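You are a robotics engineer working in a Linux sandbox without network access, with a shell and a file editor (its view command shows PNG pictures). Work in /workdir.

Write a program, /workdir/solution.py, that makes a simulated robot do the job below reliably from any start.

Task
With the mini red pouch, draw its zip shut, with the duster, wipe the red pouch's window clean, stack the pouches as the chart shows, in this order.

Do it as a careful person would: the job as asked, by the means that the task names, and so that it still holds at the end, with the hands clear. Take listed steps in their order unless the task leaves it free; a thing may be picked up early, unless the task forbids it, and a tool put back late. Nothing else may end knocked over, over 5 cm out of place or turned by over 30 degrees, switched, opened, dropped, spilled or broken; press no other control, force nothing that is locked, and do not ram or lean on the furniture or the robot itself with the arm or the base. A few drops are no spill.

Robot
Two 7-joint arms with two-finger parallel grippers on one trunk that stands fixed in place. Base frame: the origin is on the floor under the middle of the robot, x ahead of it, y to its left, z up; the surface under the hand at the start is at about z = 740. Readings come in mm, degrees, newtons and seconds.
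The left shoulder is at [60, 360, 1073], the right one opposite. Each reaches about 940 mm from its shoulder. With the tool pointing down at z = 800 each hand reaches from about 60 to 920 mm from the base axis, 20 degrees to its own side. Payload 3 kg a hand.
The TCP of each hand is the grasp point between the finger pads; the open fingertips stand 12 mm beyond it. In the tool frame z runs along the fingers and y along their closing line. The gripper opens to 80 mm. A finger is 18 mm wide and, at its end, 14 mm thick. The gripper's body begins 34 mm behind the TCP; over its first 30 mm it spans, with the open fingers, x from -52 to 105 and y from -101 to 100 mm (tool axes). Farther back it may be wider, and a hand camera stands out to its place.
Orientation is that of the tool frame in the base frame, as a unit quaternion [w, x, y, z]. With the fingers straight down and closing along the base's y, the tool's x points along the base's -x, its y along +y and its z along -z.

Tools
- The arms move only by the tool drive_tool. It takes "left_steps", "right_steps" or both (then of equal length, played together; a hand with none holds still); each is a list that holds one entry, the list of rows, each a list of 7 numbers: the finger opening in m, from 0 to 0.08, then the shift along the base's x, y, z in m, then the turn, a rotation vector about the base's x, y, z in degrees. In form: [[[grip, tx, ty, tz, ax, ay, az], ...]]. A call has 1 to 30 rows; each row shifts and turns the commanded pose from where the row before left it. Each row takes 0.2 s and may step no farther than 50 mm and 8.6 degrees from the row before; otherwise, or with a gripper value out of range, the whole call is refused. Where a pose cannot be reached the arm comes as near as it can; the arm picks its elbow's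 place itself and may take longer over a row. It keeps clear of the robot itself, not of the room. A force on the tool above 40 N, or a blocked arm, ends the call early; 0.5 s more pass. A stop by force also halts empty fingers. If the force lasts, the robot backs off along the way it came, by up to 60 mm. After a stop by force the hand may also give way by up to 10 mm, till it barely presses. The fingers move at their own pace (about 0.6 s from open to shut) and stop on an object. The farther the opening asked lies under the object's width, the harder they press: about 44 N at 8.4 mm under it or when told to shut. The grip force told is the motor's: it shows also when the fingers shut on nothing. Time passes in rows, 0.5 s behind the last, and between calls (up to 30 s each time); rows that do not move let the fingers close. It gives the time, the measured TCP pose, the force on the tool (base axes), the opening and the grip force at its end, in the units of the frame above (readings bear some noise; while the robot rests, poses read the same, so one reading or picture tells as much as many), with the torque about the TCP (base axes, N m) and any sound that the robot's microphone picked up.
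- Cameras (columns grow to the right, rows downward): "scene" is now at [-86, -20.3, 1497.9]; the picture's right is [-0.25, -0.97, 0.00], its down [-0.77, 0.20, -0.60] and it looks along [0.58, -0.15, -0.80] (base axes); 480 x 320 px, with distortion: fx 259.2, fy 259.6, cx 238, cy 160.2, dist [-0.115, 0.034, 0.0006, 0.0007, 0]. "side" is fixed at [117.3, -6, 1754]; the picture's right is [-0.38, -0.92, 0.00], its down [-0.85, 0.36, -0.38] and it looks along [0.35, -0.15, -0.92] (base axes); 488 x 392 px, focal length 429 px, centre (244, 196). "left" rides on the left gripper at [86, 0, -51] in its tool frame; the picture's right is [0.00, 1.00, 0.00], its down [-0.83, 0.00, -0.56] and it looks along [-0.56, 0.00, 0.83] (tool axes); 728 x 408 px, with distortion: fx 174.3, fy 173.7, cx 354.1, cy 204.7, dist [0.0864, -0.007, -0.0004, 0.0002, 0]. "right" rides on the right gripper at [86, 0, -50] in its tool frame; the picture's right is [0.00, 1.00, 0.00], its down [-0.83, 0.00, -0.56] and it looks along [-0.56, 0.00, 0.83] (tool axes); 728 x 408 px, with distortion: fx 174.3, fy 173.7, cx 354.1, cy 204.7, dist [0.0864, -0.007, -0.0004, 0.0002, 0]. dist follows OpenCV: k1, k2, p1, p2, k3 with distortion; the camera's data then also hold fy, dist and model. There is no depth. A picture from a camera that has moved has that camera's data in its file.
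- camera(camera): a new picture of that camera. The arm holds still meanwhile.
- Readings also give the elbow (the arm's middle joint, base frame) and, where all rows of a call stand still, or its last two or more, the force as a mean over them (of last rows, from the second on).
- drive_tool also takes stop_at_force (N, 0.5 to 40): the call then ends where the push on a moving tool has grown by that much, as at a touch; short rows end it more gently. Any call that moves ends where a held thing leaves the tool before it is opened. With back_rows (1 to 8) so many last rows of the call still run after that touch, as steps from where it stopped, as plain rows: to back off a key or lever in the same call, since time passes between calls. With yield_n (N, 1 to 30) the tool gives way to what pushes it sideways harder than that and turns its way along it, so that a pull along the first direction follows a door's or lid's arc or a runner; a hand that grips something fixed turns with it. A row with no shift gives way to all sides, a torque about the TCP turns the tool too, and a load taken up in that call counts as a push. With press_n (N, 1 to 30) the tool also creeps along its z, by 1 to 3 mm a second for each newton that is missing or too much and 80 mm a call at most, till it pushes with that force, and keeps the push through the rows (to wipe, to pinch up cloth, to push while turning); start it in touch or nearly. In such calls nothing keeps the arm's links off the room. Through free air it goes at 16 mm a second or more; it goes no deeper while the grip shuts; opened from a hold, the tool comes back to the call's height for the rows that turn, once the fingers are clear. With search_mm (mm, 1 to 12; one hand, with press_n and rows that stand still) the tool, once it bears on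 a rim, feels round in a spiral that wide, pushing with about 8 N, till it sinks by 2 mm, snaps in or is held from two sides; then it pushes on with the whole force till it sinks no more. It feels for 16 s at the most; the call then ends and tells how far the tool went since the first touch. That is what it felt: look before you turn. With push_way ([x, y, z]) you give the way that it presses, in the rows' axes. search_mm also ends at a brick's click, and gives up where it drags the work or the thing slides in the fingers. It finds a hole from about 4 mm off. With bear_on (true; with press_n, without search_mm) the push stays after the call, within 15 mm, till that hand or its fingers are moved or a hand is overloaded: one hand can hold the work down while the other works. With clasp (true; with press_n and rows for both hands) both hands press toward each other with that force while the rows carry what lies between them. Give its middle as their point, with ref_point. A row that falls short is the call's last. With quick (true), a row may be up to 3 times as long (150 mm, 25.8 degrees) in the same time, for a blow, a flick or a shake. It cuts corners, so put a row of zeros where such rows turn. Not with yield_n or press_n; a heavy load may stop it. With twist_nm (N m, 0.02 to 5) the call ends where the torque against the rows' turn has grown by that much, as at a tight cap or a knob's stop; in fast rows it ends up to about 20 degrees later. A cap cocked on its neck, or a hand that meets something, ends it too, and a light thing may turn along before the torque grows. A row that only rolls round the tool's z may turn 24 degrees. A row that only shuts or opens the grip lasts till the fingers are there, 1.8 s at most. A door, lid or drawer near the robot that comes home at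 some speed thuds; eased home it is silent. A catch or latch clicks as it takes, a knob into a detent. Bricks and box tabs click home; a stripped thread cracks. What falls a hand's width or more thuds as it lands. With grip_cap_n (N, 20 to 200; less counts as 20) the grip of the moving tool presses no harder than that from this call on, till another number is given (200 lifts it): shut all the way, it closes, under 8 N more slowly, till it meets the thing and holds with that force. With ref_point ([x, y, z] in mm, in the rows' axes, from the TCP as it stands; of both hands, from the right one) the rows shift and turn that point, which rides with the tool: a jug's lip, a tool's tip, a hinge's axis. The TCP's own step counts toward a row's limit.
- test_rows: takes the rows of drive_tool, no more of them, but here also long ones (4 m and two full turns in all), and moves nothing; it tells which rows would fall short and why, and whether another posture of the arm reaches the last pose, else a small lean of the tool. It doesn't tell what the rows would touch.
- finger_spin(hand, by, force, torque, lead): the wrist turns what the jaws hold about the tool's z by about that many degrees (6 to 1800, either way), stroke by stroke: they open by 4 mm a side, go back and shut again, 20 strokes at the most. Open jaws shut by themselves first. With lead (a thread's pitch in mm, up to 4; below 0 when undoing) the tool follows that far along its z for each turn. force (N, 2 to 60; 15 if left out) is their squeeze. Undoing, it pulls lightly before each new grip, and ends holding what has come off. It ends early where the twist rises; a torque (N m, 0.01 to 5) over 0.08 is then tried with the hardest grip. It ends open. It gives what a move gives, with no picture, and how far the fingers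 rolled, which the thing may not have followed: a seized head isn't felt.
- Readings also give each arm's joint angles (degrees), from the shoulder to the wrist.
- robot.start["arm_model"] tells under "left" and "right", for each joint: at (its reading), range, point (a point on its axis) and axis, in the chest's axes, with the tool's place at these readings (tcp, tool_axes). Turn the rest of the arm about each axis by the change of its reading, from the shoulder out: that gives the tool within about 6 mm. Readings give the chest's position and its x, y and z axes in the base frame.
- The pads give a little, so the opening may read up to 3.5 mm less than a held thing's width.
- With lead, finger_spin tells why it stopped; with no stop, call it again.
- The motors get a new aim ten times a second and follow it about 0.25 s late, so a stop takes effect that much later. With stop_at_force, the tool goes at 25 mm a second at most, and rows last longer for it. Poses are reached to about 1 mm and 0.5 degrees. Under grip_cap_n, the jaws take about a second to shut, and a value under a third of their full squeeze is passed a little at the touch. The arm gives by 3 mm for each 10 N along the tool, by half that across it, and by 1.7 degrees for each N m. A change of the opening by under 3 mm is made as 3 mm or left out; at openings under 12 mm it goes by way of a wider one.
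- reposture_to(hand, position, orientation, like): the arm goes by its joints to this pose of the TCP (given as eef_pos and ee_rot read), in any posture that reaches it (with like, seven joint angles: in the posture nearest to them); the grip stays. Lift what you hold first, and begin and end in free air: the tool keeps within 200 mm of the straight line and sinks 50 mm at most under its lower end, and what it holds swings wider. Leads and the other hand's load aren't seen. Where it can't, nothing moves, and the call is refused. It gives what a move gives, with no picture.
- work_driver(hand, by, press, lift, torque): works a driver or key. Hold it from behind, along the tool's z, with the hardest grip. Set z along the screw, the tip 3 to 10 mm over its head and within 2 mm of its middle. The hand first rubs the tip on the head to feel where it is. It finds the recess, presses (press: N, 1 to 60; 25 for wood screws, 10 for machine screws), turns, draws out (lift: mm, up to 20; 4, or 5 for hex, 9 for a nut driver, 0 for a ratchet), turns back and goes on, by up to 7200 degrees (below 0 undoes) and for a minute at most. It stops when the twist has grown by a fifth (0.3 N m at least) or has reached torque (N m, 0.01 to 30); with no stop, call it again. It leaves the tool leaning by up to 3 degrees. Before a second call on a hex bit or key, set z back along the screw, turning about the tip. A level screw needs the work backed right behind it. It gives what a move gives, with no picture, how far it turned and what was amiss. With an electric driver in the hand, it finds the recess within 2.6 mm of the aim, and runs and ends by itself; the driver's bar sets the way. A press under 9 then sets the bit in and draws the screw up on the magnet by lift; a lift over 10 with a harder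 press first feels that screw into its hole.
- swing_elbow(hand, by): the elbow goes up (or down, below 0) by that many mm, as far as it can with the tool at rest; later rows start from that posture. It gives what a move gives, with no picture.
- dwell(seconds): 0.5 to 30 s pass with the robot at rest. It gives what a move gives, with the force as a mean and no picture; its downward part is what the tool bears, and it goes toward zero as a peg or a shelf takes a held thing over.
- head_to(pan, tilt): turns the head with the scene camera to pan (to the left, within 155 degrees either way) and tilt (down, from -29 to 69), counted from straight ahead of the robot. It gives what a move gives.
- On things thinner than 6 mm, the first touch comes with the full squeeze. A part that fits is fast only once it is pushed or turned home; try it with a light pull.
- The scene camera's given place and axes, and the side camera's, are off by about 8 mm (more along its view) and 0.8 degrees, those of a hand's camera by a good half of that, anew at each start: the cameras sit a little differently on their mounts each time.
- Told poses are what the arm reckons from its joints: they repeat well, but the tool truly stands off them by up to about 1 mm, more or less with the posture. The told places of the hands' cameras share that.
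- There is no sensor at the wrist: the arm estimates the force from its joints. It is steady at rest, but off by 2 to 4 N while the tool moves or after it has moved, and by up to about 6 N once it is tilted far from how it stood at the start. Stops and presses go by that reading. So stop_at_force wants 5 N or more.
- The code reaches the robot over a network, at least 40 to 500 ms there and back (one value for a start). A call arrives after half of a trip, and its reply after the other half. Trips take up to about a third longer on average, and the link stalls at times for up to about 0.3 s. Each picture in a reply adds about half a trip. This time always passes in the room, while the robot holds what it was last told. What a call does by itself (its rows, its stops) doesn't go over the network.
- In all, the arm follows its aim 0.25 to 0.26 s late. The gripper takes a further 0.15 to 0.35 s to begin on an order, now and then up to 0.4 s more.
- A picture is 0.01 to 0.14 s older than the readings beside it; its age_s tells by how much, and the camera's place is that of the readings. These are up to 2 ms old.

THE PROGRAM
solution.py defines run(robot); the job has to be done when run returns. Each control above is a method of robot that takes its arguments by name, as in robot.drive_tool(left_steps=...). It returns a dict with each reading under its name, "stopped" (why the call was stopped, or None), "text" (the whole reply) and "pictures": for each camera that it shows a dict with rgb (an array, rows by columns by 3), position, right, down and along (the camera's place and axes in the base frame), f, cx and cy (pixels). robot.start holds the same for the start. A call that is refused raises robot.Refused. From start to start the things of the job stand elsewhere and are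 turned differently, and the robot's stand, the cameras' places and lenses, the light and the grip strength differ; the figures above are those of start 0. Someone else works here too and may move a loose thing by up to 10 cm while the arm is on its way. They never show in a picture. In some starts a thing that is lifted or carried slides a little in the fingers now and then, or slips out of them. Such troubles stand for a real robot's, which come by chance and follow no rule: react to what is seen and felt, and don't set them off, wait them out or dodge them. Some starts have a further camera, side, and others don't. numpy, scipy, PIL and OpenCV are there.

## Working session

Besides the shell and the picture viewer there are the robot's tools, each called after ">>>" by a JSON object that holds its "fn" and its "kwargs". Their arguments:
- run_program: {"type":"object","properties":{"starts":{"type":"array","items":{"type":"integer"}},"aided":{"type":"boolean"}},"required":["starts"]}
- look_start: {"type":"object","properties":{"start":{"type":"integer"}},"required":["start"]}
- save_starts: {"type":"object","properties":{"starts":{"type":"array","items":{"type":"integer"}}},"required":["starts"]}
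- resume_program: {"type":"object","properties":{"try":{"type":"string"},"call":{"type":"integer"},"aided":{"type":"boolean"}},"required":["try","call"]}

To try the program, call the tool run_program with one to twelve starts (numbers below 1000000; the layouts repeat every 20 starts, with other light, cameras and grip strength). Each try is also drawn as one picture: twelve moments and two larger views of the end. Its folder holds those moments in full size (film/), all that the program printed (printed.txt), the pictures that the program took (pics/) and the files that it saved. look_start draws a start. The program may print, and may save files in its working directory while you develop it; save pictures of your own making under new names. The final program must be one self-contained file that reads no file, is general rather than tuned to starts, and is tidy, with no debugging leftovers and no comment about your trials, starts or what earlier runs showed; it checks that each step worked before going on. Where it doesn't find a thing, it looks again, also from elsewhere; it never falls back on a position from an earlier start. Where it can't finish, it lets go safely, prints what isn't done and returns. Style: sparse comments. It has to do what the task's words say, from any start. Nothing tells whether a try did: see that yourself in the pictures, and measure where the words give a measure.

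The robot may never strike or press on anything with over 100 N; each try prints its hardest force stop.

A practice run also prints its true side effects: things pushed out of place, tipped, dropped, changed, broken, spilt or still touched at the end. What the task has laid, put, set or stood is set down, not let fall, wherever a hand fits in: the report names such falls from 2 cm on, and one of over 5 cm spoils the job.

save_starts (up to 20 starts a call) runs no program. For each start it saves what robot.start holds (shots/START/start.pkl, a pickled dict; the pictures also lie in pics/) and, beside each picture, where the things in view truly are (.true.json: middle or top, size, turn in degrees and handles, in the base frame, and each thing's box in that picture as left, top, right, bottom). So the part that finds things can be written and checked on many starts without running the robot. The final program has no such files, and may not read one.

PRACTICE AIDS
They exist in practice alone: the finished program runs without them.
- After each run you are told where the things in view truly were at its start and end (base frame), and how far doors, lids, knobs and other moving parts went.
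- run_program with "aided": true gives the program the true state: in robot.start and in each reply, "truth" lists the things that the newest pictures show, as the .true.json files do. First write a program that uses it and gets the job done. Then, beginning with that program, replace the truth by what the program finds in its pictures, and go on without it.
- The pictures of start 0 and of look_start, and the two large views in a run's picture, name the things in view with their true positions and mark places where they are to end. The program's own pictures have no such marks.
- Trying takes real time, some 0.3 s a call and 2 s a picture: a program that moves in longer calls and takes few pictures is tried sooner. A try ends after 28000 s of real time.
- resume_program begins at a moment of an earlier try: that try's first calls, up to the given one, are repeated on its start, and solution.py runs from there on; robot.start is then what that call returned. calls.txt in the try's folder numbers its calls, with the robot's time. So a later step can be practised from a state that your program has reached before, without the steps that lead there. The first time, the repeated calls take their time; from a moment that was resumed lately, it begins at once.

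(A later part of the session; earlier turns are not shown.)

```bash
cd /workdir && wc -l src/*.py && cat build.sh && cat src/p4_job.py
```

```text
  122 src/p1_base.py
  278 src/p2_find.py
  199 src/p3_arm.py
  515 src/p4_job.py
   16 src/p5_run.py
 1130 total
#!/bin/bash
# build.sh [main]: with a main file a traced build, else the clean one
cd /workdir
if [ -n "$1" ]; then cat src/p1_base.py src/p2_find.py src/p3_arm.py dev/trace.py src/p4_job.py $1 > solution.py
else cat src/p1_base.py src/p2_find.py src/p3_arm.py src/p4_job.py src/p5_run.py | grep -v "# DEV" > solution.py; fi
python -c "import ast;ast.parse(open('/workdir/solution.py').read())"


# ---------------------------------------------------------------- the job

TABLE = 740.0
CARD_HANG = 87.0
SLID = 0  # DEV
OVER, OUT = 18, 15
PINCH = {'blue': 5.5, 'red': 0.0}


class Job:
    def __init__(self, robot):
        self.rig = Rig(robot)
        self.left, self.right = self.rig.left, self.rig.right
        self.floor = TABLE + 10
        self.things, self.chart, self.stack, self.lifted = {}, [], [], []
        self.slider, self.duster_place, self.halves_wiped, self.half_turns = -40.0, None, 0, 0
        self.fetched, self.card_width = False, np.inf

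    def attempt(self, step, *arguments, tries=3):
        for remaining in range(tries - 1, -1, -1):
            try:
                return step(*arguments)
            except Trouble as trouble:
                print(f'{step.__name__}: {trouble}')
                self.let_go()
                if not remaining:
                    raise

    def let_go(self):
        for arm in (self.left, self.right):
            arm.sync()
            try:
                if arm.source:
                    self.put_back(arm)
                if arm.grip == 0:
                    arm.move(grip=28, rest=2, slack=np.inf)
                if apart(arm.pos, arm.home) > 50:
                    arm.rise(45, 15)
                    arm.move(arm.pos + (0, 40 * arm.sign, 90), slack=np.inf)
                    arm.park()
            except Trouble as trouble:
                print(f'clearing the {arm.side} hand: {trouble}')

    def put_back(self, arm):
        """Returns the load to where it was taken; if it has been lost, it will be sought under the hand."""
        (kind, pos, angles), arm.source = arm.source, None
        if arm.holds():
            arm.rise(max(self.rig.clear + 75 - arm.pos[2], 0), 20)
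            arm.travel(at_height(pos, arm.pos[2]), angles)
            arm.move(pos + Z * 3, pace=5, stop_at_force=8)
        elif kind != 'card':
            self.things[kind][0] = Thing(at_height(arm.pos, self.floor + THICK[kind]))

    # -- looking

    def hover(self, arm, kind, thing, yaw, shift=0.0):
        height = {'plate': 230, 'card': 210, 'rack': 190}.get(kind, 170)
        eye = thing.pos + shift + Z * height - heading(yaw) * (35 + 20 * abs(np.sin(np.radians(yaw - thing.yaw))))
        arm.aim(eye + vec(-40, 105, 0) * (kind == 'rack'), (yaw, 0, 0))

    def locate(self, arm, kind, guess, yaw=0.0):
        """Looks from straight above; failing that, from higher up and from all round."""
        shifts = [vec(0, 0, 110), vec(0, 130, 90), vec(0, -130, 90), vec(-110, 0, 90)]
        shift = np.zeros(3)
        for _ in range(8):
            try:
                self.hover(arm, kind, guess, yaw, shift)
            except Trouble:
                if not shift.any():
                    raise
                arm.sync()
            thing, quality = find(arm.look(), kind, Thing(guess.pos + shift * (0.6, 0.6, 0), guess.yaw))
            if quality > 0.55 and not shift.any() and apart(thing.pos, guess.pos) < (170 if kind == 'rack' else 35):
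                return thing
            if quality > 0.55:
                guess, shift = thing, np.zeros(3)
            elif shifts:
                shift = shifts.pop(0)
            else:
                break
        raise Trouble(f'the {kind} thing was not found')

    def update(self, arm, kind, yaw=0.0):
        thing = self.locate(arm, kind, self.things[kind][0], yaw)
        self.things[kind][0] = Thing(thing.pos, wrap(thing.yaw, -10))
        return self.things[kind][0]

    def survey(self):
        rig = self.rig
        rig.drive({arm: [Goal(arm.home, (0, 0, 0), 80)] for arm in (self.left, self.right)}, slack=60)
        view, rough = self.scan(('red', 'blue'))
        rig.wall = max(pouch.pos[0] for pouch in rough['red'] + rough['blue']) + 50
        self.study_chart(view)
        red = self.gauge(rough['red'][0])
        _, self.things = self.scan(('red', 'duster', 'plate', 'rack') + ('blue',) * self.chart.count('blue'), view)
        bias = np.clip(red.pos - self.things['red'][0].pos, -35, 35)
        self.things = {kind: [Thing(pos + bias, yaw) for pos, yaw in things] for kind, things in self.things.items()}
        self.things['red'] = [red]

    def scan(self, wanted, view=None):
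        for pan in (None, None, -10, -40, 20):
            if pan is not None:
                self.right.park()
                self.rig.call('head_to', pan=pan, tilt=50)
            view = view or self.rig.overview()
            layout = find_layout(view, self.floor, self.rig.wall)
            if all(len(layout.get(kind, ())) >= wanted.count(kind) for kind in wanted):
                return view, layout
            view = None
        raise Trouble('not all things of the job were found')

    def gauge(self, guess):
        """Feels the board's height, and takes the right camera's tilt from two views of the red pouch."""
        arm = self.right
        red = self.locate(arm, 'red', guess)
        shots = [arm.shot]
        spot = find_bare_spot(arm.view(*arm.shot), at_height(red.pos, self.floor))
        if spot is None:
            raise Trouble('no bare spot shows on the board')
        arm.travel(at_height(spot, TABLE + 42), (0, 0, 0), 0)
        if not arm.move(at_height(spot, TABLE), pace=1, stop_at_force=6):
            raise Trouble('the board was not felt')
        self.floor = arm.pos[2] - TIP - 0.3
        self.rig.clear = self.floor + 155
        red = Thing(at_height(red.pos, self.floor + THICK['red']), red.yaw)
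        self.hover(arm, 'red', red, 110.0)
        shots.append(arm.shoot())

        def mismatch(*tilt):
            arm.tilt = vec(*tilt, 0)
            a, b = (find(arm.view(*shot), 'red', red)[0].pos for shot in shots)
            return (a - b)[:2]

        gaps = np.array([mismatch(*tilt) for tilt in ((0.03, 0), (0, 0.03), (-0.03, 0), (0, -0.03))])
        tilt = np.linalg.lstsq((gaps[2:] - gaps[:2]).T / 0.06, gaps.mean(axis=0), rcond=None)[0]
        arm.tilt = vec(*tilt, 0) * (norm(tilt) < 0.04)
        return find(arm.view(*shots[1]), 'red', red)[0]

    def study_chart(self, overview):
        """Reads the chart, whose distance is also that of the wall."""
        arm, safe = self.left, self.rig.wall
        guess = find_chart_bar(overview, safe + 70)
        eyes, points = [], []
        for aside in (90, -90, 0, -250, 250):
            arm.aim(vec(safe - 230, aside + (0 if guess is None else guess[1]), self.floor + 380), (0, 30, 0))
            view = arm.look()
            point = find_chart_bar(view, safe)
            if point is not None:
                eyes, points = eyes + [view.eye], points + [point]
            if len(points) == 2:
                break
        else:
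            raise Trouble('the chart was not found')
        bar = crossing(eyes, points)
        self.rig.wall = bar[0] - 2
        for back, height in ((160, 230), (190, 260), (150, 200)):
            arm.aim(at_height(bar - X * back, self.floor + height), (0, 45, 0))
            self.chart = read_chart(arm.look(), bar, self.floor)
            if self.chart.count('red') == 1 and 'blue' in self.chart:
                return arm.park()
        raise Trouble('the chart could not be read')

    # -- the zip

    def view_pull(self, red, expected):
        arm, views, (slider, inward) = self.right, [], zip_track(expected)
        for aside in (-38, 38):
            eye = red.at(*(slider - 72 * heading(inward + aside) + Z * 105))
            arm.aim(eye, (red.yaw + np.clip(inward + aside / 2, 45, 150), 0, 0), over=not views)
            views.append(arm.look())
        return find_pull(views, red, expected)

    def locate_pull(self, red):
        expected, others = self.slider, [0.0, ZIP_END, -40.0]
        for _ in range(6):
            s, tip, quality = self.view_pull(red, expected)
            if quality > 0.35 and abs(s - expected) < 20:
                return s, tip
            if quality < 0.35 and not others:
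                break
            expected = s if quality > 0.35 else others.pop(0)
        raise Trouble('the pull was not found')

    def shut_zip(self):
        self.update(self.right, 'plate')
        red = self.update(self.right, 'red', 70.0)
        self.slider, tip = self.locate_pull(red)
        if self.slider > ZIP_END - 20 and self.zip_is_shut(red):
            return
        self.draw_zip(red, self.slider, tip)
        self.slider = ZIP_END - 5
        if not self.zip_is_shut(self.update(self.right, 'red', 70.0)):
            raise Trouble('the slider is not at its end')

    def zip_is_shut(self, red):
        arm, (end, inward), places = self.right, zip_track(ZIP_END), []
        for aside in (-20, 5):
            eye = red.at(*(end - 50 * heading(inward + aside) + Z * 44))
            arm.aim(eye, (red.yaw + 150, 28, 0), over=not places)
            places.append(find_slider(arm.look(), red))
        s, quality = np.mean(places, axis=0)
        return quality > 0.4 and s > ZIP_END - 3.5

    def draw_zip(self, red, start, tip):
        """The fingers face the pouch from the pull's tip and swing the pull out as they close."""
        arm, slider = self.right, zip_track(start)[0]
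        core = vec(*np.clip(tip[:2], CORNER - POUCH, POUCH - CORNER), 0)
        facing = wrap(np.degrees(np.arctan2(*(core - tip)[1::-1])), 90, 360)
        yaw, first = np.clip(facing, 15, 175), np.clip(facing, 85, 145)
        length = (slider - core) @ heading(yaw) + CORNER + 12
        opening = 2 * abs((tip - slider) @ heading(yaw + 90)) + 22

        def goal(s, yaw, pitch, height, pace=5.0):
            pos = red.at(*(zip_track(s)[0] - length * heading(yaw) + X * OUT / 50 * max(s - max(start, 32), 0)))
            height = max(height, np.interp(self.things['plate'][0].gap(PLATE, pos), (21, 33), (24, 14)))
            return Goal(at_height(pos, self.floor + height), (red.yaw + yaw, pitch, 0), pace=pace)

        lean = min(arm.lean(*goal(start, yaw, 0, 0)[:2]), 8)
        height = np.clip(THICK['red'] + tip[2], 14.5 + lean / 10, 24)
        above = goal(start, yaw, -lean, 70, 30)._replace(grip=opening)
        arm.follow([above, Goal(), Goal(), goal(start, yaw, -lean, height, 8)])
        arm.move(grip=0, rest=2, grip_cap_n=200)
        if not 0.7 < arm.opening < 2.6:
            raise Trouble('the pull is not between the fingers')
        arm.follow([goal(start, a, -lean, 17) for a in np.linspace(yaw, first, 10)])
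        path = [goal(s, np.clip(zip_track(s)[1], first, 145), np.interp(s, (-30, 50), (-lean, 13)), 17)
                for s in np.linspace(start, ZIP_END + OVER, 24)]
        arm.follow(path[:1])
        aside = at_height(red.at(0, 230), self.rig.clear)
        self.hold(red.at(-4, 35), (red.yaw - 65, 16, 0), 50, aside)
        arm.follow(path + [Goal()] * 2, slack=10)
        if not arm.holds():
            raise Trouble('the pull has left the fingers')
        arm.move(grip=14, rest=2)
        arm.move(arm.pos - heading(arm.angles[0]) * 15 + Z * 12, pace=8)
        self.left.rise(60, 12)
        self.left.move(aside)
        self.left.park()

    def hold(self, point, angles, grip, via):
        arm = self.left
        arm.travel(via, angles)
        arm.follow([Goal(point + (0, 40, 60), grip=grip), Goal(point + Z * 30, pace=25),
                    Goal(at_height(point, self.floor + 23), pace=8)])
        arm.move(rest=3, press_n=20, bear_on=True, push_way=[0, 0, -1])

    # -- the window

    def wipe_window(self):
        arm = self.right
        self.take_duster()
        while self.halves_wiped < 2:
            if self.halves_wiped > self.half_turns:
                self.turn_pouch()
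            self.wipe_half()
        self.left.park()
        _, pos, angles = arm.source
        arm.travel(pos + Z * 65, angles)
        arm.move(pos + Z * 3, pace=10)
        arm.move(grip=50, rest=1)
        arm.source = None
        arm.move(pos + Z * 90, pace=25)
        self.update(arm, 'duster')

    def take_duster(self):
        arm = self.right
        for yaw, height, grip in ((0, 14.0, 44), (70, 12.5, 60), (0, 11.5, 70)):
            duster = self.update(arm, 'duster')
            lean = arm.lean(duster.pos, (yaw, 0, 0))
            height += lean / 10 + (THICK['red'] - 2) * (self.things['red'][0].gap(POUCH, duster.pos) == 0)
            pos, angles = at_height(duster.pos, self.floor + height), (yaw, -lean, 0)
            arm.follow([Goal(pos + Z * 70, angles, grip, 25), Goal(pos + Z * 25, pace=20), Goal(pos, pace=7)])
            arm.move(grip=0, rest=2, grip_cap_n=200)
            if arm.holds():
                self.duster_place = arm.source = self.duster_place or ('duster', pos, angles)
                return arm.move(at_height(pos, self.rig.clear), pace=25)
        raise Trouble('the duster could not be pinched up')

    def stand_by(self):
        red = self.things['red'][0]
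        self.right.travel(at_height(red.at(20, -200), self.rig.clear + 10), (red.yaw + 90, 28, 0))

    def wipe_half(self):
        """Wipes the right half of the window while the left hand holds the other."""
        arm = self.right
        for _ in range(3):
            self.stand_by()
            red = self.update(self.left, 'red', -90.0)
            self.hold(red.at(0, 60), (red.yaw - 90, 20, 0), 44, red.at(0, 100, 110))
            angles = (red.yaw + 90, 28, -arm.lean(red.at(-30, -58), (red.yaw + 90, 28, 0)))
            arm.follow([Goal(red.at(0, -60, 100), angles, pace=30), Goal(red.at(0, -35, 70), pace=20),
                        Goal(red.at(0, -35, 3), pace=12)])
            arm.follow([Goal(red.at(x, y, z), pace=17) for x in (0, 15, 30, 22, 7, -7, -22, -30, -15)
                        for y, z in ((-58, 3), (0, -1), (-58, 3))], slack=10)
            if not arm.holds():
                raise Trouble('the duster has left the fingers')
            arm.move(red.at(0, -70, 120), pace=25)
            self.stand_by()
            self.left.rise(60, 12)
            if apart(self.update(self.left, 'red', -90.0).at(0, -40), red.at(0, -40)) < 25:
                self.halves_wiped += 1
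                return
        raise Trouble('the pouch slides about under the duster')

    def turn_pouch(self):
        """Half a turn under the spread fingers, far enough from the plate for the corners to pass."""
        arm, red, plate = self.left, self.things['red'][0], self.things['plate'][0]
        spot = red.pos
        while plate.gap(PLATE, spot) < 95 and apart(spot, red.pos) < 25:
            spot = spot + Y * 5
        arm.travel(red.pos + Z * 40, (red.yaw, 0, 0), 80)
        arm.follow([Goal(red.pos - Z, pace=10), Goal(), Goal(spot - Z, pace=5), Goal(angles=(-188, 0, 0)), Goal(),
                    Goal(spot + Z * 50, pace=15)])
        self.things['red'] = [Thing(spot)]
        self.half_turns += 1

    # -- the stack

    def build_stack(self):
        self.stack = [('plate', self.attempt(self.update, self.right, 'plate'))]
        for kind in self.chart:
            self.fetched = False
            self.attempt(self.add_layer, kind)

    def target(self, kind=None):
        """Where the next layer goes: on the top one, a little toward the plate's middle."""
        plate, top = self.stack[0][1], self.stack[-1][1]
        shift = np.clip((plate.pos - top.pos) / 2, -4, 4) * (1, 1, 0)
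        return Thing(top.pos + shift + Z * THICK.get(kind, 0), plate.yaw)

    def add_layer(self, kind):
        arm = self.right
        if self.fetched:
            self.hover(arm, kind, self.target(kind), 0.0)
            layer, quality = find(arm.look(), kind, self.target(kind))
            self.fetched = quality > 0.5 and apart(layer.pos, self.target().pos) < 80
        if not self.fetched and kind == 'card':
            self.take_card()
            self.fetched = True
            self.bring_card()
            self.lay_card()
        elif not self.fetched:
            self.choose_pouch(kind)
            self.take_pouch(arm, kind)
            self.fetched = True
            self.lay_pouch(arm, kind, self.target())
        spot = self.target(kind)
        layer = self.locate(arm, kind, spot)
        print('LAYER', kind, spot.local(layer.pos)[:2], round(layer.yaw - spot.yaw, 1))  # DEV
        for _ in range(3):
            if not 8 < apart(layer.pos, spot.pos) < 85:
                break
            if len(self.stack) == 1:
                self.centre_card(layer, spot)
            elif not self.square_up(kind, layer, spot):
                break
            layer = self.locate(arm, kind, spot)
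            print('LAYER again', spot.local(layer.pos)[:2], round(layer.yaw - spot.yaw, 1))  # DEV
        if apart(layer.pos, spot.pos) > 25:
            raise Trouble(f'the {kind} layer does not lie on the stack')
        if kind != 'card':
            self.things[kind].pop(0)
        self.stack.append((kind, layer))
        self.rig.clear = max(self.rig.clear, layer.pos[2] + 70)

    def square_up(self, kind, layer, spot):
        """Pushes the edge that stands out most with the sides of both fingers, if the wall leaves room."""
        arm, off = self.right, spot.local(layer.pos)
        axis = int(abs(off[1]) > abs(off[0]))
        out = heading(spot.yaw + 90 * axis) * np.sign(off[axis])
        half, yaw = CARD if kind == 'card' else POUCH, wrap(spot.yaw + 90 * axis, 20)
        angles = (yaw, 15 * (out[0] > 0.5), 0)
        end = spot.pos + out * (half[axis] + 9) - Z * 3
        touch = end + out * (abs(off[axis]) + 40 * abs(np.radians(layer.yaw - spot.yaw)))
        if self.rig.past_wall(touch + out * 4, angles) > 0:
            return False
        arm.travel(touch + out * 10 + Z * 40, angles, 50)
        arm.follow([Goal(touch + out * 10, pace=8), Goal(end, pace=3), Goal(), Goal(end + out * 6, pace=3),
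                    Goal(end + out * 6 + Z * 40, pace=15)])
        return True

    def take_card(self):
        arm = self.right
        card = self.locate(arm, 'rack', self.things['rack'][0])
        if abs(card.pos[1] - arm.pos[1]) < 40:
            card = self.locate(arm, 'rack', Thing(card.pos - Y * 20))
        pos, angles = at_height(card.pos, self.floor + CARD_HANG), (card.yaw, 0, 0)
        arm.move(card.pos + Z * 30, angles, 16, pace=25, rest=3)
        if arm.move(pos, pace=5, stop_at_force=7):
            raise Trouble('a finger met the cards')
        arm.move(grip=0, rest=5, grip_cap_n=200)
        if not arm.holds():
            raise Trouble('no card is between the fingers')
        arm.source = 'card', pos, angles
        if SLID: arm.move(grip=12, rest=2); arm.move(pos + Z * SLID * (len(self.stack) + 1) / 8, pace=5); arm.move(grip=0, rest=5)  # DEV
        arm.follow([Goal(pos + Z * 30, pace=12), Goal(pos + Z * 145, pace=25)])

    def bring_card(self):
        """Over the stack, checks that the card has not slid; the first card, felt on the plate, sets the measure."""
        arm = self.right
        for _ in range(4):
            kind, top = self.stack[-1]
            arm.travel(at_height(top.at(0, 30), max(arm.pos[2], top.pos[2] + 145)), (top.yaw + 90, 0, 0))
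            view = arm.look()
            if self.stack_moved(view):
                continue
            width, firm = edge_width(view, *arm.measured()), top if kind == 'plate' else self.vacant()
            if width > 0.87 * self.card_width or not firm:
                return
            if self.regrip_card(firm) < 4:
                self.card_width = width
                return
        raise Trouble('the card does not stay put in the fingers')

    def stack_moved(self, view):
        kind, top = self.stack[-1]
        seen, quality = find(view, kind, top)
        if quality < 0.4:
            return False
        moved = apart(seen.pos, top.pos) > 20
        if moved:
            self.stack = [(name, Thing(seen.at(*top.local(layer.pos)), layer.yaw + seen.yaw - top.yaw))
                          for name, layer in self.stack]
        self.stack[-1] = kind, seen
        return moved

    def regrip_card(self, spot):
        """Stands the card on a firm spot and grips it anew; tells how far it had slid."""
        arm, height, angles = self.right, self.right.pos[2], (spot.yaw + 90, 0, 0)
        arm.follow([Goal(at_height(spot.pos, height), angles, pace=25), Goal(spot.pos + Z * (CARD_HANG + 38), pace=20)])
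        arm.move(spot.pos + Z * (CARD_HANG - 8), pace=1.2, stop_at_force=7)
        slid = arm.pos[2] - spot.pos[2] - CARD_HANG
        if slid >= 4:
            arm.move(grip=12, rest=2)
            arm.move(spot.pos + Z * CARD_HANG, pace=5)
            arm.move(grip=0, rest=5)
        arm.move(at_height(spot.pos, height), pace=25)
        return slid

    def lay_card(self):
        """Stands the card on the far rim and lets it lean down on the lower finger."""
        arm, (kind, top), roll = self.right, self.stack[-1], 30.0
        yaw, way, foot = top.yaw + 90, heading(top.yaw), top.at(36 if kind == 'plate' else 44, 0)
        pos = foot - tool(yaw, 0, roll)[:, 2] * CARD_HANG
        arm.follow([Goal(at_height(pos, arm.pos[2]), pace=25), Goal(pos + Z * 25, (yaw, 0, roll), pace=20),
                    Goal(pos + Z * 2, pace=6)])
        arm.move(grip=80)
        arm.source = None

        def support(lean, ahead=0.0):
            angles = (yaw, 0, np.interp(lean, (54, 90), (roll, 10)))
            ledge = foot + way * ahead + 106 * (Z * np.cos(np.radians(lean)) - way * np.sin(np.radians(lean)))
            return Goal(ledge - tool(*angles) @ vec(0, 40, -3), angles, pace=6 if ahead else 10)

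        flat = 80 if kind == 'plate' else 91.5
        arm.follow([support(lean) for lean in np.linspace(54, 80, 7)]
                   + [support(min(flat, 87), 5), support(flat, 5), Goal(), support(flat, -12)])

    def centre_card(self, card, spot):
        """Slides the card over the plate under the spread fingertips."""
        arm, back = self.right, -np.clip(card.pos[0] - spot.pos[0] + 10, 0, 35) * X
        offset = back @ turn(Z, card.yaw) + Z * TIP
        arm.travel(card.at(*offset) + Z * 8, (card.yaw, 0, 0), 70)
        if arm.move(arm.pos - Z * 15, pace=0.8, stop_at_force=5):
            end = Goal(at_height(spot.at(*offset), arm.pos[2]), (spot.yaw, 0, 0), pace=3)
            arm.follow([Goal(), Goal(), end, Goal()], press_n=5)
        arm.rise(30, 10)

    def vacant(self):
        """A bare place on the board where a pouch has lain."""
        others = [self.stack[0][1], *self.things['blue'], *self.things['red']]
        return next((Thing(at_height(pos, self.floor), yaw) for pos, yaw in self.lifted
                     if all(apart(pos, other.pos) > 135 for other in others)), None)

    def choose_pouch(self, colour):
        """Puts the nearest pouch of the colour first; the left hand brings it over if it is out of reach."""
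        def far(pouch):
            return apart(pouch.pos - X * 45, self.right.shoulder) > REACH

        pouches, vacant = self.things[colour], self.vacant()
        pouches.sort(key=lambda pouch: (far(pouch) and not vacant, apart(pouch.pos, self.stack[0][1].pos)))
        if far(self.update(self.right, colour, 90.0)) and vacant:
            self.right.park()
            self.update(self.left, colour, -90.0)
            self.take_pouch(self.left, colour)
            self.lay_pouch(self.left, colour, vacant)
            pouches[0] = Thing(vacant.pos + Z * THICK[colour])
            self.left.park()
            self.update(self.right, colour, 90.0)

    def take_pouch(self, arm, colour):
        """Pinches the long wall on the robot's side."""
        pouch = self.things[colour][0]
        pos, angles = pouch.at(-44.5, 0, -PINCH[colour]), (pouch.yaw - 90 * arm.sign, 0, 0)
        arm.follow([Goal(pos + Z * 80, angles, 34, 25), Goal(pos + Z * 30, pace=20), Goal(pos, pace=8)])
        arm.move(grip=0, rest=3, grip_cap_n=20)
        if not arm.holds():
            raise Trouble('the pouch is not between the fingers')
        arm.source, way = (colour, pos, angles), heading(pouch.yaw)
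        self.lifted.append(pouch)
        arm.follow([Goal(pos + way * 10 + Z * 40, pace=10), Goal(pos + way * 20 + Z * 150, pace=18)])

    def lay_pouch(self, arm, colour, spot):
        """It hangs from the fingers, so its far side touches first and the hand swings down about that."""
        pos, angles = spot.at(-46.5, 0, THICK[colour] - PINCH[colour]), (spot.yaw - 90 * arm.sign, 0, 0)
        height = max(arm.pos[2], spot.pos[2] + 140)
        arm.follow([Goal(at_height(arm.pos, height), pace=25), Goal(at_height(spot.pos, height), angles, pace=22),
                    Goal(), Goal(), Goal(spot.at(3, 0, 120), pace=15)])
        arm.follow([Goal(spot.at(x, 0, z), pace=8) for x, z in ((3, 100), (-16, 89), (-31, 74), (-40, 58))]
                   + [Goal(pos + Z * 7, pace=6)])
        arm.move(grip=28, rest=2)
        arm.source = None
        arm.follow([Goal(pos + Z * 28, pace=5), Goal(pos + Z * 66, grip=80, pace=10)])
```

```bash
cd /workdir && cat src/p1_base.py src/p3_arm.py src/p5_run.py
```

```text
"""Zip the red pouch shut, wipe its window, and stack cards and pouches on the plate."""
import itertools
from collections import namedtuple

import cv2
import numpy as np
from scipy import ndimage
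from scipy.spatial.transform import Rotation

X, Y, Z = np.eye(3)
DOWN = np.diag([-1.0, 1.0, -1.0])
TIP = 12.0


# ---------------------------------------------------------------- geometry

def vec(*values):
    return np.array(values, float)


def norm(v):
    return float(np.linalg.norm(v))


def turn(axis, degrees):
    return Rotation.from_rotvec(np.radians(degrees) * axis).as_matrix()


def rotvec(rot):
    return Rotation.from_matrix(rot).as_rotvec(degrees=True)


def heading(degrees):
    a = np.radians(degrees)
    return np.stack([np.cos(a), np.sin(a), np.zeros_like(a)], -1)


def wrap(angle, about=0.0, period=180.0):
    return about + (angle - about + period / 2) % period - period / 2


def at_height(point, z):
    return vec(point[0], point[1], z)


def tool(yaw, pitch=0.0, roll=0.0):
    """Fingers down; pitch leans the hand to its camera's side, roll along its closing line."""
    return turn(Z, yaw) @ turn(Y, -pitch) @ turn(X, -roll) @ DOWN


def search(score, start, spans, steps, rounds=4):
    """Coarse-to-fine grid search; score takes one candidate per row."""
    best, steps = np.array(start, float), np.array(steps, float)
    counts = np.ceil(np.array(spans) / steps).astype(int)
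    for _ in range(rounds):
        grid = best + np.array(list(itertools.product(*(range(-n, n + 1) for n in counts)))) * steps
        values = np.concatenate([score(grid[i:i + 1000]) for i in range(0, len(grid), 1000)])
        best, steps, counts = grid[values.argmax()], steps / 2, np.minimum(2 * counts, 2)
    return best, float(values.max())


# ---------------------------------------------------------------- pictures

class View:
    def __init__(self, picture, eye, axes):
        self.rgb = np.asarray(picture['rgb'], np.float32)
        self.log = np.log(cv2.GaussianBlur(self.rgb, (0, 0), 0.7) + 8)
        self.eye, self.axes = eye, axes
        self.focal = vec(picture['f'], picture.get('fy', picture['f']))
        self.centre = vec(picture['cx'], picture['cy'])
        self.dist = picture.get('dist', [0.0] * 5)
        self.free = np.ones(self.rgb.shape[:2], np.float32)

    def project(self, points):
        local = (points - self.eye) @ self.axes.T
        depth = np.maximum(local[..., 2], 1e-3)
        x, y = local[..., 0] / depth, local[..., 1] / depth
        k1, k2, p1, p2, k3 = self.dist
        x, y = np.clip(x, -9, 9), np.clip(y, -9, 9)
        r = np.minimum(x * x + y * y, 7)
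        u = x * k + 2 * p1 * x * y + p2 * (r + 2 * x * x)
        v = y * k + 2 * p2 * x * y + p1 * (r + 2 * y * y)
        return np.stack([u, v], -1) * self.focal + self.centre

    @staticmethod
    def sample(image, pixels):
        return cv2.remap(image, pixels.astype(np.float32), None, cv2.INTER_LINEAR)

    def across(self, image, points, way, gap):
        """The image on both sides of a line through the points, and where both sides show."""
        pixels = self.project(points)
        along = self.project(points + way) - pixels
        side = along[..., ::-1] * (gap, -gap) / (np.linalg.norm(along, axis=-1, keepdims=True) + 1e-9)
        seen = self.sample(self.free, pixels + side) * self.sample(self.free, pixels - side) > 0.99
        return self.sample(image, pixels + side), self.sample(image, pixels - side), seen


def polyline(corners, spacing):
    points, ways = [], []
    for a, b in zip(corners, corners[1:]):
        n = max(2, round(norm(b - a) / spacing))
        points += [a + (b - a) * (i + 0.5) / n for i in range(n)]
        ways += [(b - a) / norm(b - a)] * n
    return np.array(points), np.array(ways)


PAD = [(8.7, 0, 12), (8.7, 9.5, 12), (9.5, 9.5, -3), (-9.5, 9.5, -3), (-9.5, 0, -3), (-9.0, 0, 9)]


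def fit_mount(view, opening):
    """How far the camera sits off its told place, from the outline of the black pads (tool axes)."""
    pad = np.array(PAD) + Y * opening / 2
    points, ways = map(np.vstack, zip(polyline(pad, 2), polyline(pad[::-1] * (1, -1, 1), 2)))
    grey = view.log.max(axis=2)

    def score(shifts, gap):
        outside, inside, seen = view.across(grey, points - shifts[:, None], ways, gap)
        return (np.tanh(outside - inside) * seen).mean(axis=1)

    shift, quality = search(lambda s: score(s, 3.0), (0, 0, 0), (12, 12, 12), (2, 1.5, 1.5), 2)
    return search(lambda s: score(s, 0.7), shift, (2, 2, 2), (0.5, 0.5, 0.5), 3)[0], quality


# ---------------------------------------------------------------- arms

class Trouble(Exception):
    pass


REACH = 778.0
Goal = namedtuple('Goal', 'pos angles grip pace', defaults=(None, None, None, 45.0))


def box(xs, ys, zs):
    return np.array(list(itertools.product(xs, ys, zs)), float)


HAND = np.vstack([box((-24, 24), (-102, 102), (-34,)), box((-32, 32), (-104, 104), (-60, -100)),
                  box((-52,), (-25, 25), (-52, -100)), box((108,), (-22, 22), (-38, -85))]
                 + [54 * heading(np.arange(0.0, 360, 45)) - Z * back for back in (160, 295)])


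def finger(opening):
    return np.vstack([box((-10, 10), (-1, 15), (13, -4)), box((-11, 11), (14, 27), (-18, -36))]) + Y * opening / 2


class Arm:
    def __init__(self, rig, side):
        self.rig, self.side = rig, side
        self.sign = 1 if side == 'left' else -1
        self.shoulder = vec(60, 360 * self.sign, 1073)
        self.home = vec(420, 580 * self.sign, 1020)
        self.angles, self.grip, self.source = np.zeros(3), 80.0, None
        self.mount, self.tilt, self.shot = None, np.zeros(3), None
        self.sync()
        self.calibrate(rig.state['pictures'].get(side) or rig.picture(side))

    def reading(self, name):
        return np.array(self.rig.state[f'{self.side}_{name}'], float)

    @property
    def opening(self):
        return float(self.reading('opening'))

    def measured(self):
        return self.reading('eef_pos'), Rotation.from_quat(np.roll(self.reading('ee_rot'), -1)).as_matrix()

    def sync(self):
        self.pos, rot = self.measured()
        yaw, pitch, roll = Rotation.from_matrix(rot @ DOWN).as_euler('ZYX', degrees=True)
        self.angles = vec(wrap(yaw, self.angles[0], 360), -pitch, -roll)

    def error(self):
        pos, rot = self.measured()
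        return max(norm(pos - self.pos), 2 * norm(rotvec(rot @ tool(*self.angles).T)))

    def holds(self):
        return self.grip == 0 and self.opening > 0.7

    def lean(self, pos, angles):
        """How far the hand has to lean away from the shoulder to leave the arm room."""
        return float(np.clip((370 - apart(wrist(pos, angles), self.shoulder)) / 5.5, 0, 15))

    def rows(self, goals):
        rows = []
        for goal in goals:
            pos = self.pos if goal.pos is None else goal.pos
            angles = self.angles if goal.angles is None else vec(*goal.angles)
            self.grip = self.grip if goal.grip is None else goal.grip
            n = int(max(norm(pos - self.pos) / goal.pace, norm(angles - self.angles) / 7.5) + 0.98) or 1
            for p, a in zip(np.linspace(self.pos, pos, n + 1)[1:], np.linspace(self.angles, angles, n + 1)[1:]):
                shift, spin = self.rig.off_wall(p, a) - self.pos, rotvec(tool(*a) @ tool(*self.angles).T)
                parts = int(max(norm(shift) / 49, norm(spin) / 8.5)) + 1
                shift = np.round(shift / parts, 1)
                rows += [np.r_[self.grip / 1000, shift / 1000, spin / parts].tolist()] * parts
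                self.pos, self.angles = self.pos + shift * parts, a
        return rows

    def follow(self, goals, **options):
        return self.rig.drive({self: goals}, **options)

    def move(self, pos=None, angles=None, grip=None, pace=45.0, rest=0, **options):
        return self.follow([Goal(pos, angles, grip, pace)] + [Goal()] * rest, **options)

    def rise(self, height, pace=45.0):
        self.move(self.pos + Z * height, pace=pace, slack=np.inf)
        self.sync()

    def swing(self, pos, angles):
        """By the joints, with the elbow up, and outward where the hand leans that way."""
        x, y, _ = wrist(pos, angles) - self.shoulder
        bearing, out = np.degrees(np.arctan2(y, x)), 100 * max(0, -self.sign * tool(*angles)[1, 2])
        like = vec(-self.sign * bearing - out, 20, out, 125, 0, 35, self.sign * (angles[0] - bearing))
        quaternion = np.roll(Rotation.from_matrix(tool(*angles)).as_quat(), 1)
        self.pos, self.angles = pos, angles
        reply = self.rig.call('reposture_to', hand=self.side, position=pos.tolist(),
                              orientation=quaternion.tolist(), like=like.tolist())
        if reply['stopped'] or self.error() > 8:
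            raise Trouble(reply['stopped'] or 'the arm fell short')

    def travel(self, pos, angles, grip=None):
        """Up, across and down; a swing bulges outward, so near the wall it goes in two parts."""
        rig, angles = self.rig, vec(*angles)
        if self.pos[2] < rig.clear - 15:
            self.rise(rig.clear - self.pos[2])
        low = pos[2] < rig.clear - 15
        above = rig.off_wall(at_height(pos, rig.clear) if low else pos, angles)
        shift, spin, bulge = above - self.pos, angles - self.angles, apart(above, self.pos) ** 2 / 800
        excess = max(rig.past_wall(self.pos + shift * k, self.angles + spin * k) + bulge * k * (1 - k)
                     for k in (0.15, 0.3, 0.5, 0.7, 0.85))
        if excess > 2:
            self.swing(self.pos + shift / 2 - X * (15 + 2 * min(excess, 40)), self.angles + spin / 2)
        self.swing(above, angles)
        if low or grip not in (None, self.grip):
            self.move(pos, grip=grip)

    def park(self):
        self.travel(self.home, (0, 0, 0))

    def calibrate(self, picture):
        pos, rot = self.measured()
        view = View(picture, (picture['position'] - pos) @ rot, picture_axes(picture) @ rot)
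        shift, quality = fit_mount(view, self.opening)
        self.mount = view.eye + shift * (quality > 0.5)

    def shoot(self):
        self.shot = self.rig.picture(self.side), *self.measured(), self.opening
        return self.shot

    def view(self, picture, pos, rot, opening):
        tilted = rot @ Rotation.from_rotvec(self.tilt).as_matrix()
        view = View(picture, pos + tilted @ self.mount, picture_axes(picture) @ rot @ tilted.T)
        body = box((-24, 26), np.linspace(-104, 104, 9), (-32, -50))
        for part in (finger(opening), finger(opening) * (1, -1, 1), body):
            outline = cv2.convexHull(view.project(pos + part @ rot.T).astype(np.int32))
            cv2.fillConvexPoly(view.free, outline, 0)
        return view

    def look(self):
        return self.view(*self.shoot())

    def aim(self, eye, angles, over=True):
        pos = eye - tool(*angles) @ self.mount
        pos = pos - (pos - self.shoulder) * (1, 1, 0) * max(0, 1 - REACH / apart(pos, self.shoulder))
        (self.travel if over else self.move)(pos, angles, 80)


def wrist(pos, angles):
    return pos - tool(*angles)[:, 2] * 320


def picture_axes(picture):
    return vec(picture['right'], picture['down'], picture['along'])


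class Rig:
    def __init__(self, robot):
        self.robot, self.state = robot, dict(robot.start)
        self.wall, self.clear = np.inf, 900.0
        self.left, self.right = Arm(self, 'left'), Arm(self, 'right')

    def call(self, name, **arguments):
        try:
            reply = getattr(self.robot, name)(**arguments)
        except self.robot.Refused as refusal:
            raise Trouble(f'{name} was refused: {refusal}')
        self.state.update(reply)
        return reply

    def picture(self, camera):
        return self.call('camera', camera=camera)['pictures'][camera]

    def overview(self):
        picture = self.picture('scene')
        return View(picture, vec(*picture['position']), picture_axes(picture))

    def past_wall(self, pos, angles):
        return pos[0] + (HAND @ tool(*angles)[0]).max() + 14 - self.wall

    def off_wall(self, pos, angles):
        return pos - X * max(0.0, self.past_wall(pos, angles))

    def drive(self, plans, slack=6.0, **options):
        """Plays the goals of one or both arms; tells whether an expected touch ended them."""
        rows = {arm: arm.rows(goals) for arm, goals in plans.items()}
        count = max(map(len, rows.values()))
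        for arm in rows:
            rows[arm] += [[arm.grip / 1000] + [0.0] * 6] * (count - len(rows[arm]))
        for i in range(0, count, 30):
            steps = {f'{arm.side}_steps': [rows[arm][i:i + 30]] for arm in rows}
            stopped = self.call('drive_tool', **steps, **options)['stopped']
            if stopped:
                break
        pressed, error = 'press_n' in options, max(arm.error() for arm in rows)
        if stopped or pressed or error > slack:
            for arm in rows:
                arm.sync()
            if not pressed and not (stopped and 'stop_at_force' in options):
                raise Trouble(stopped or f'the arm fell {error:.0f} mm short')
        return bool(stopped)


def run(robot):
    undone = ['shutting the zip', 'wiping the window', 'stacking the pouches']
    job = Job(robot)
    try:
        job.attempt(job.survey)
        for step in (job.shut_zip, job.wipe_window):
            job.attempt(step)
            undone.pop(0)
        job.build_stack()
        undone.pop(0)
    except Trouble:
        print('Not done:', ', '.join(undone))
    finally:
        job.let_go()
```

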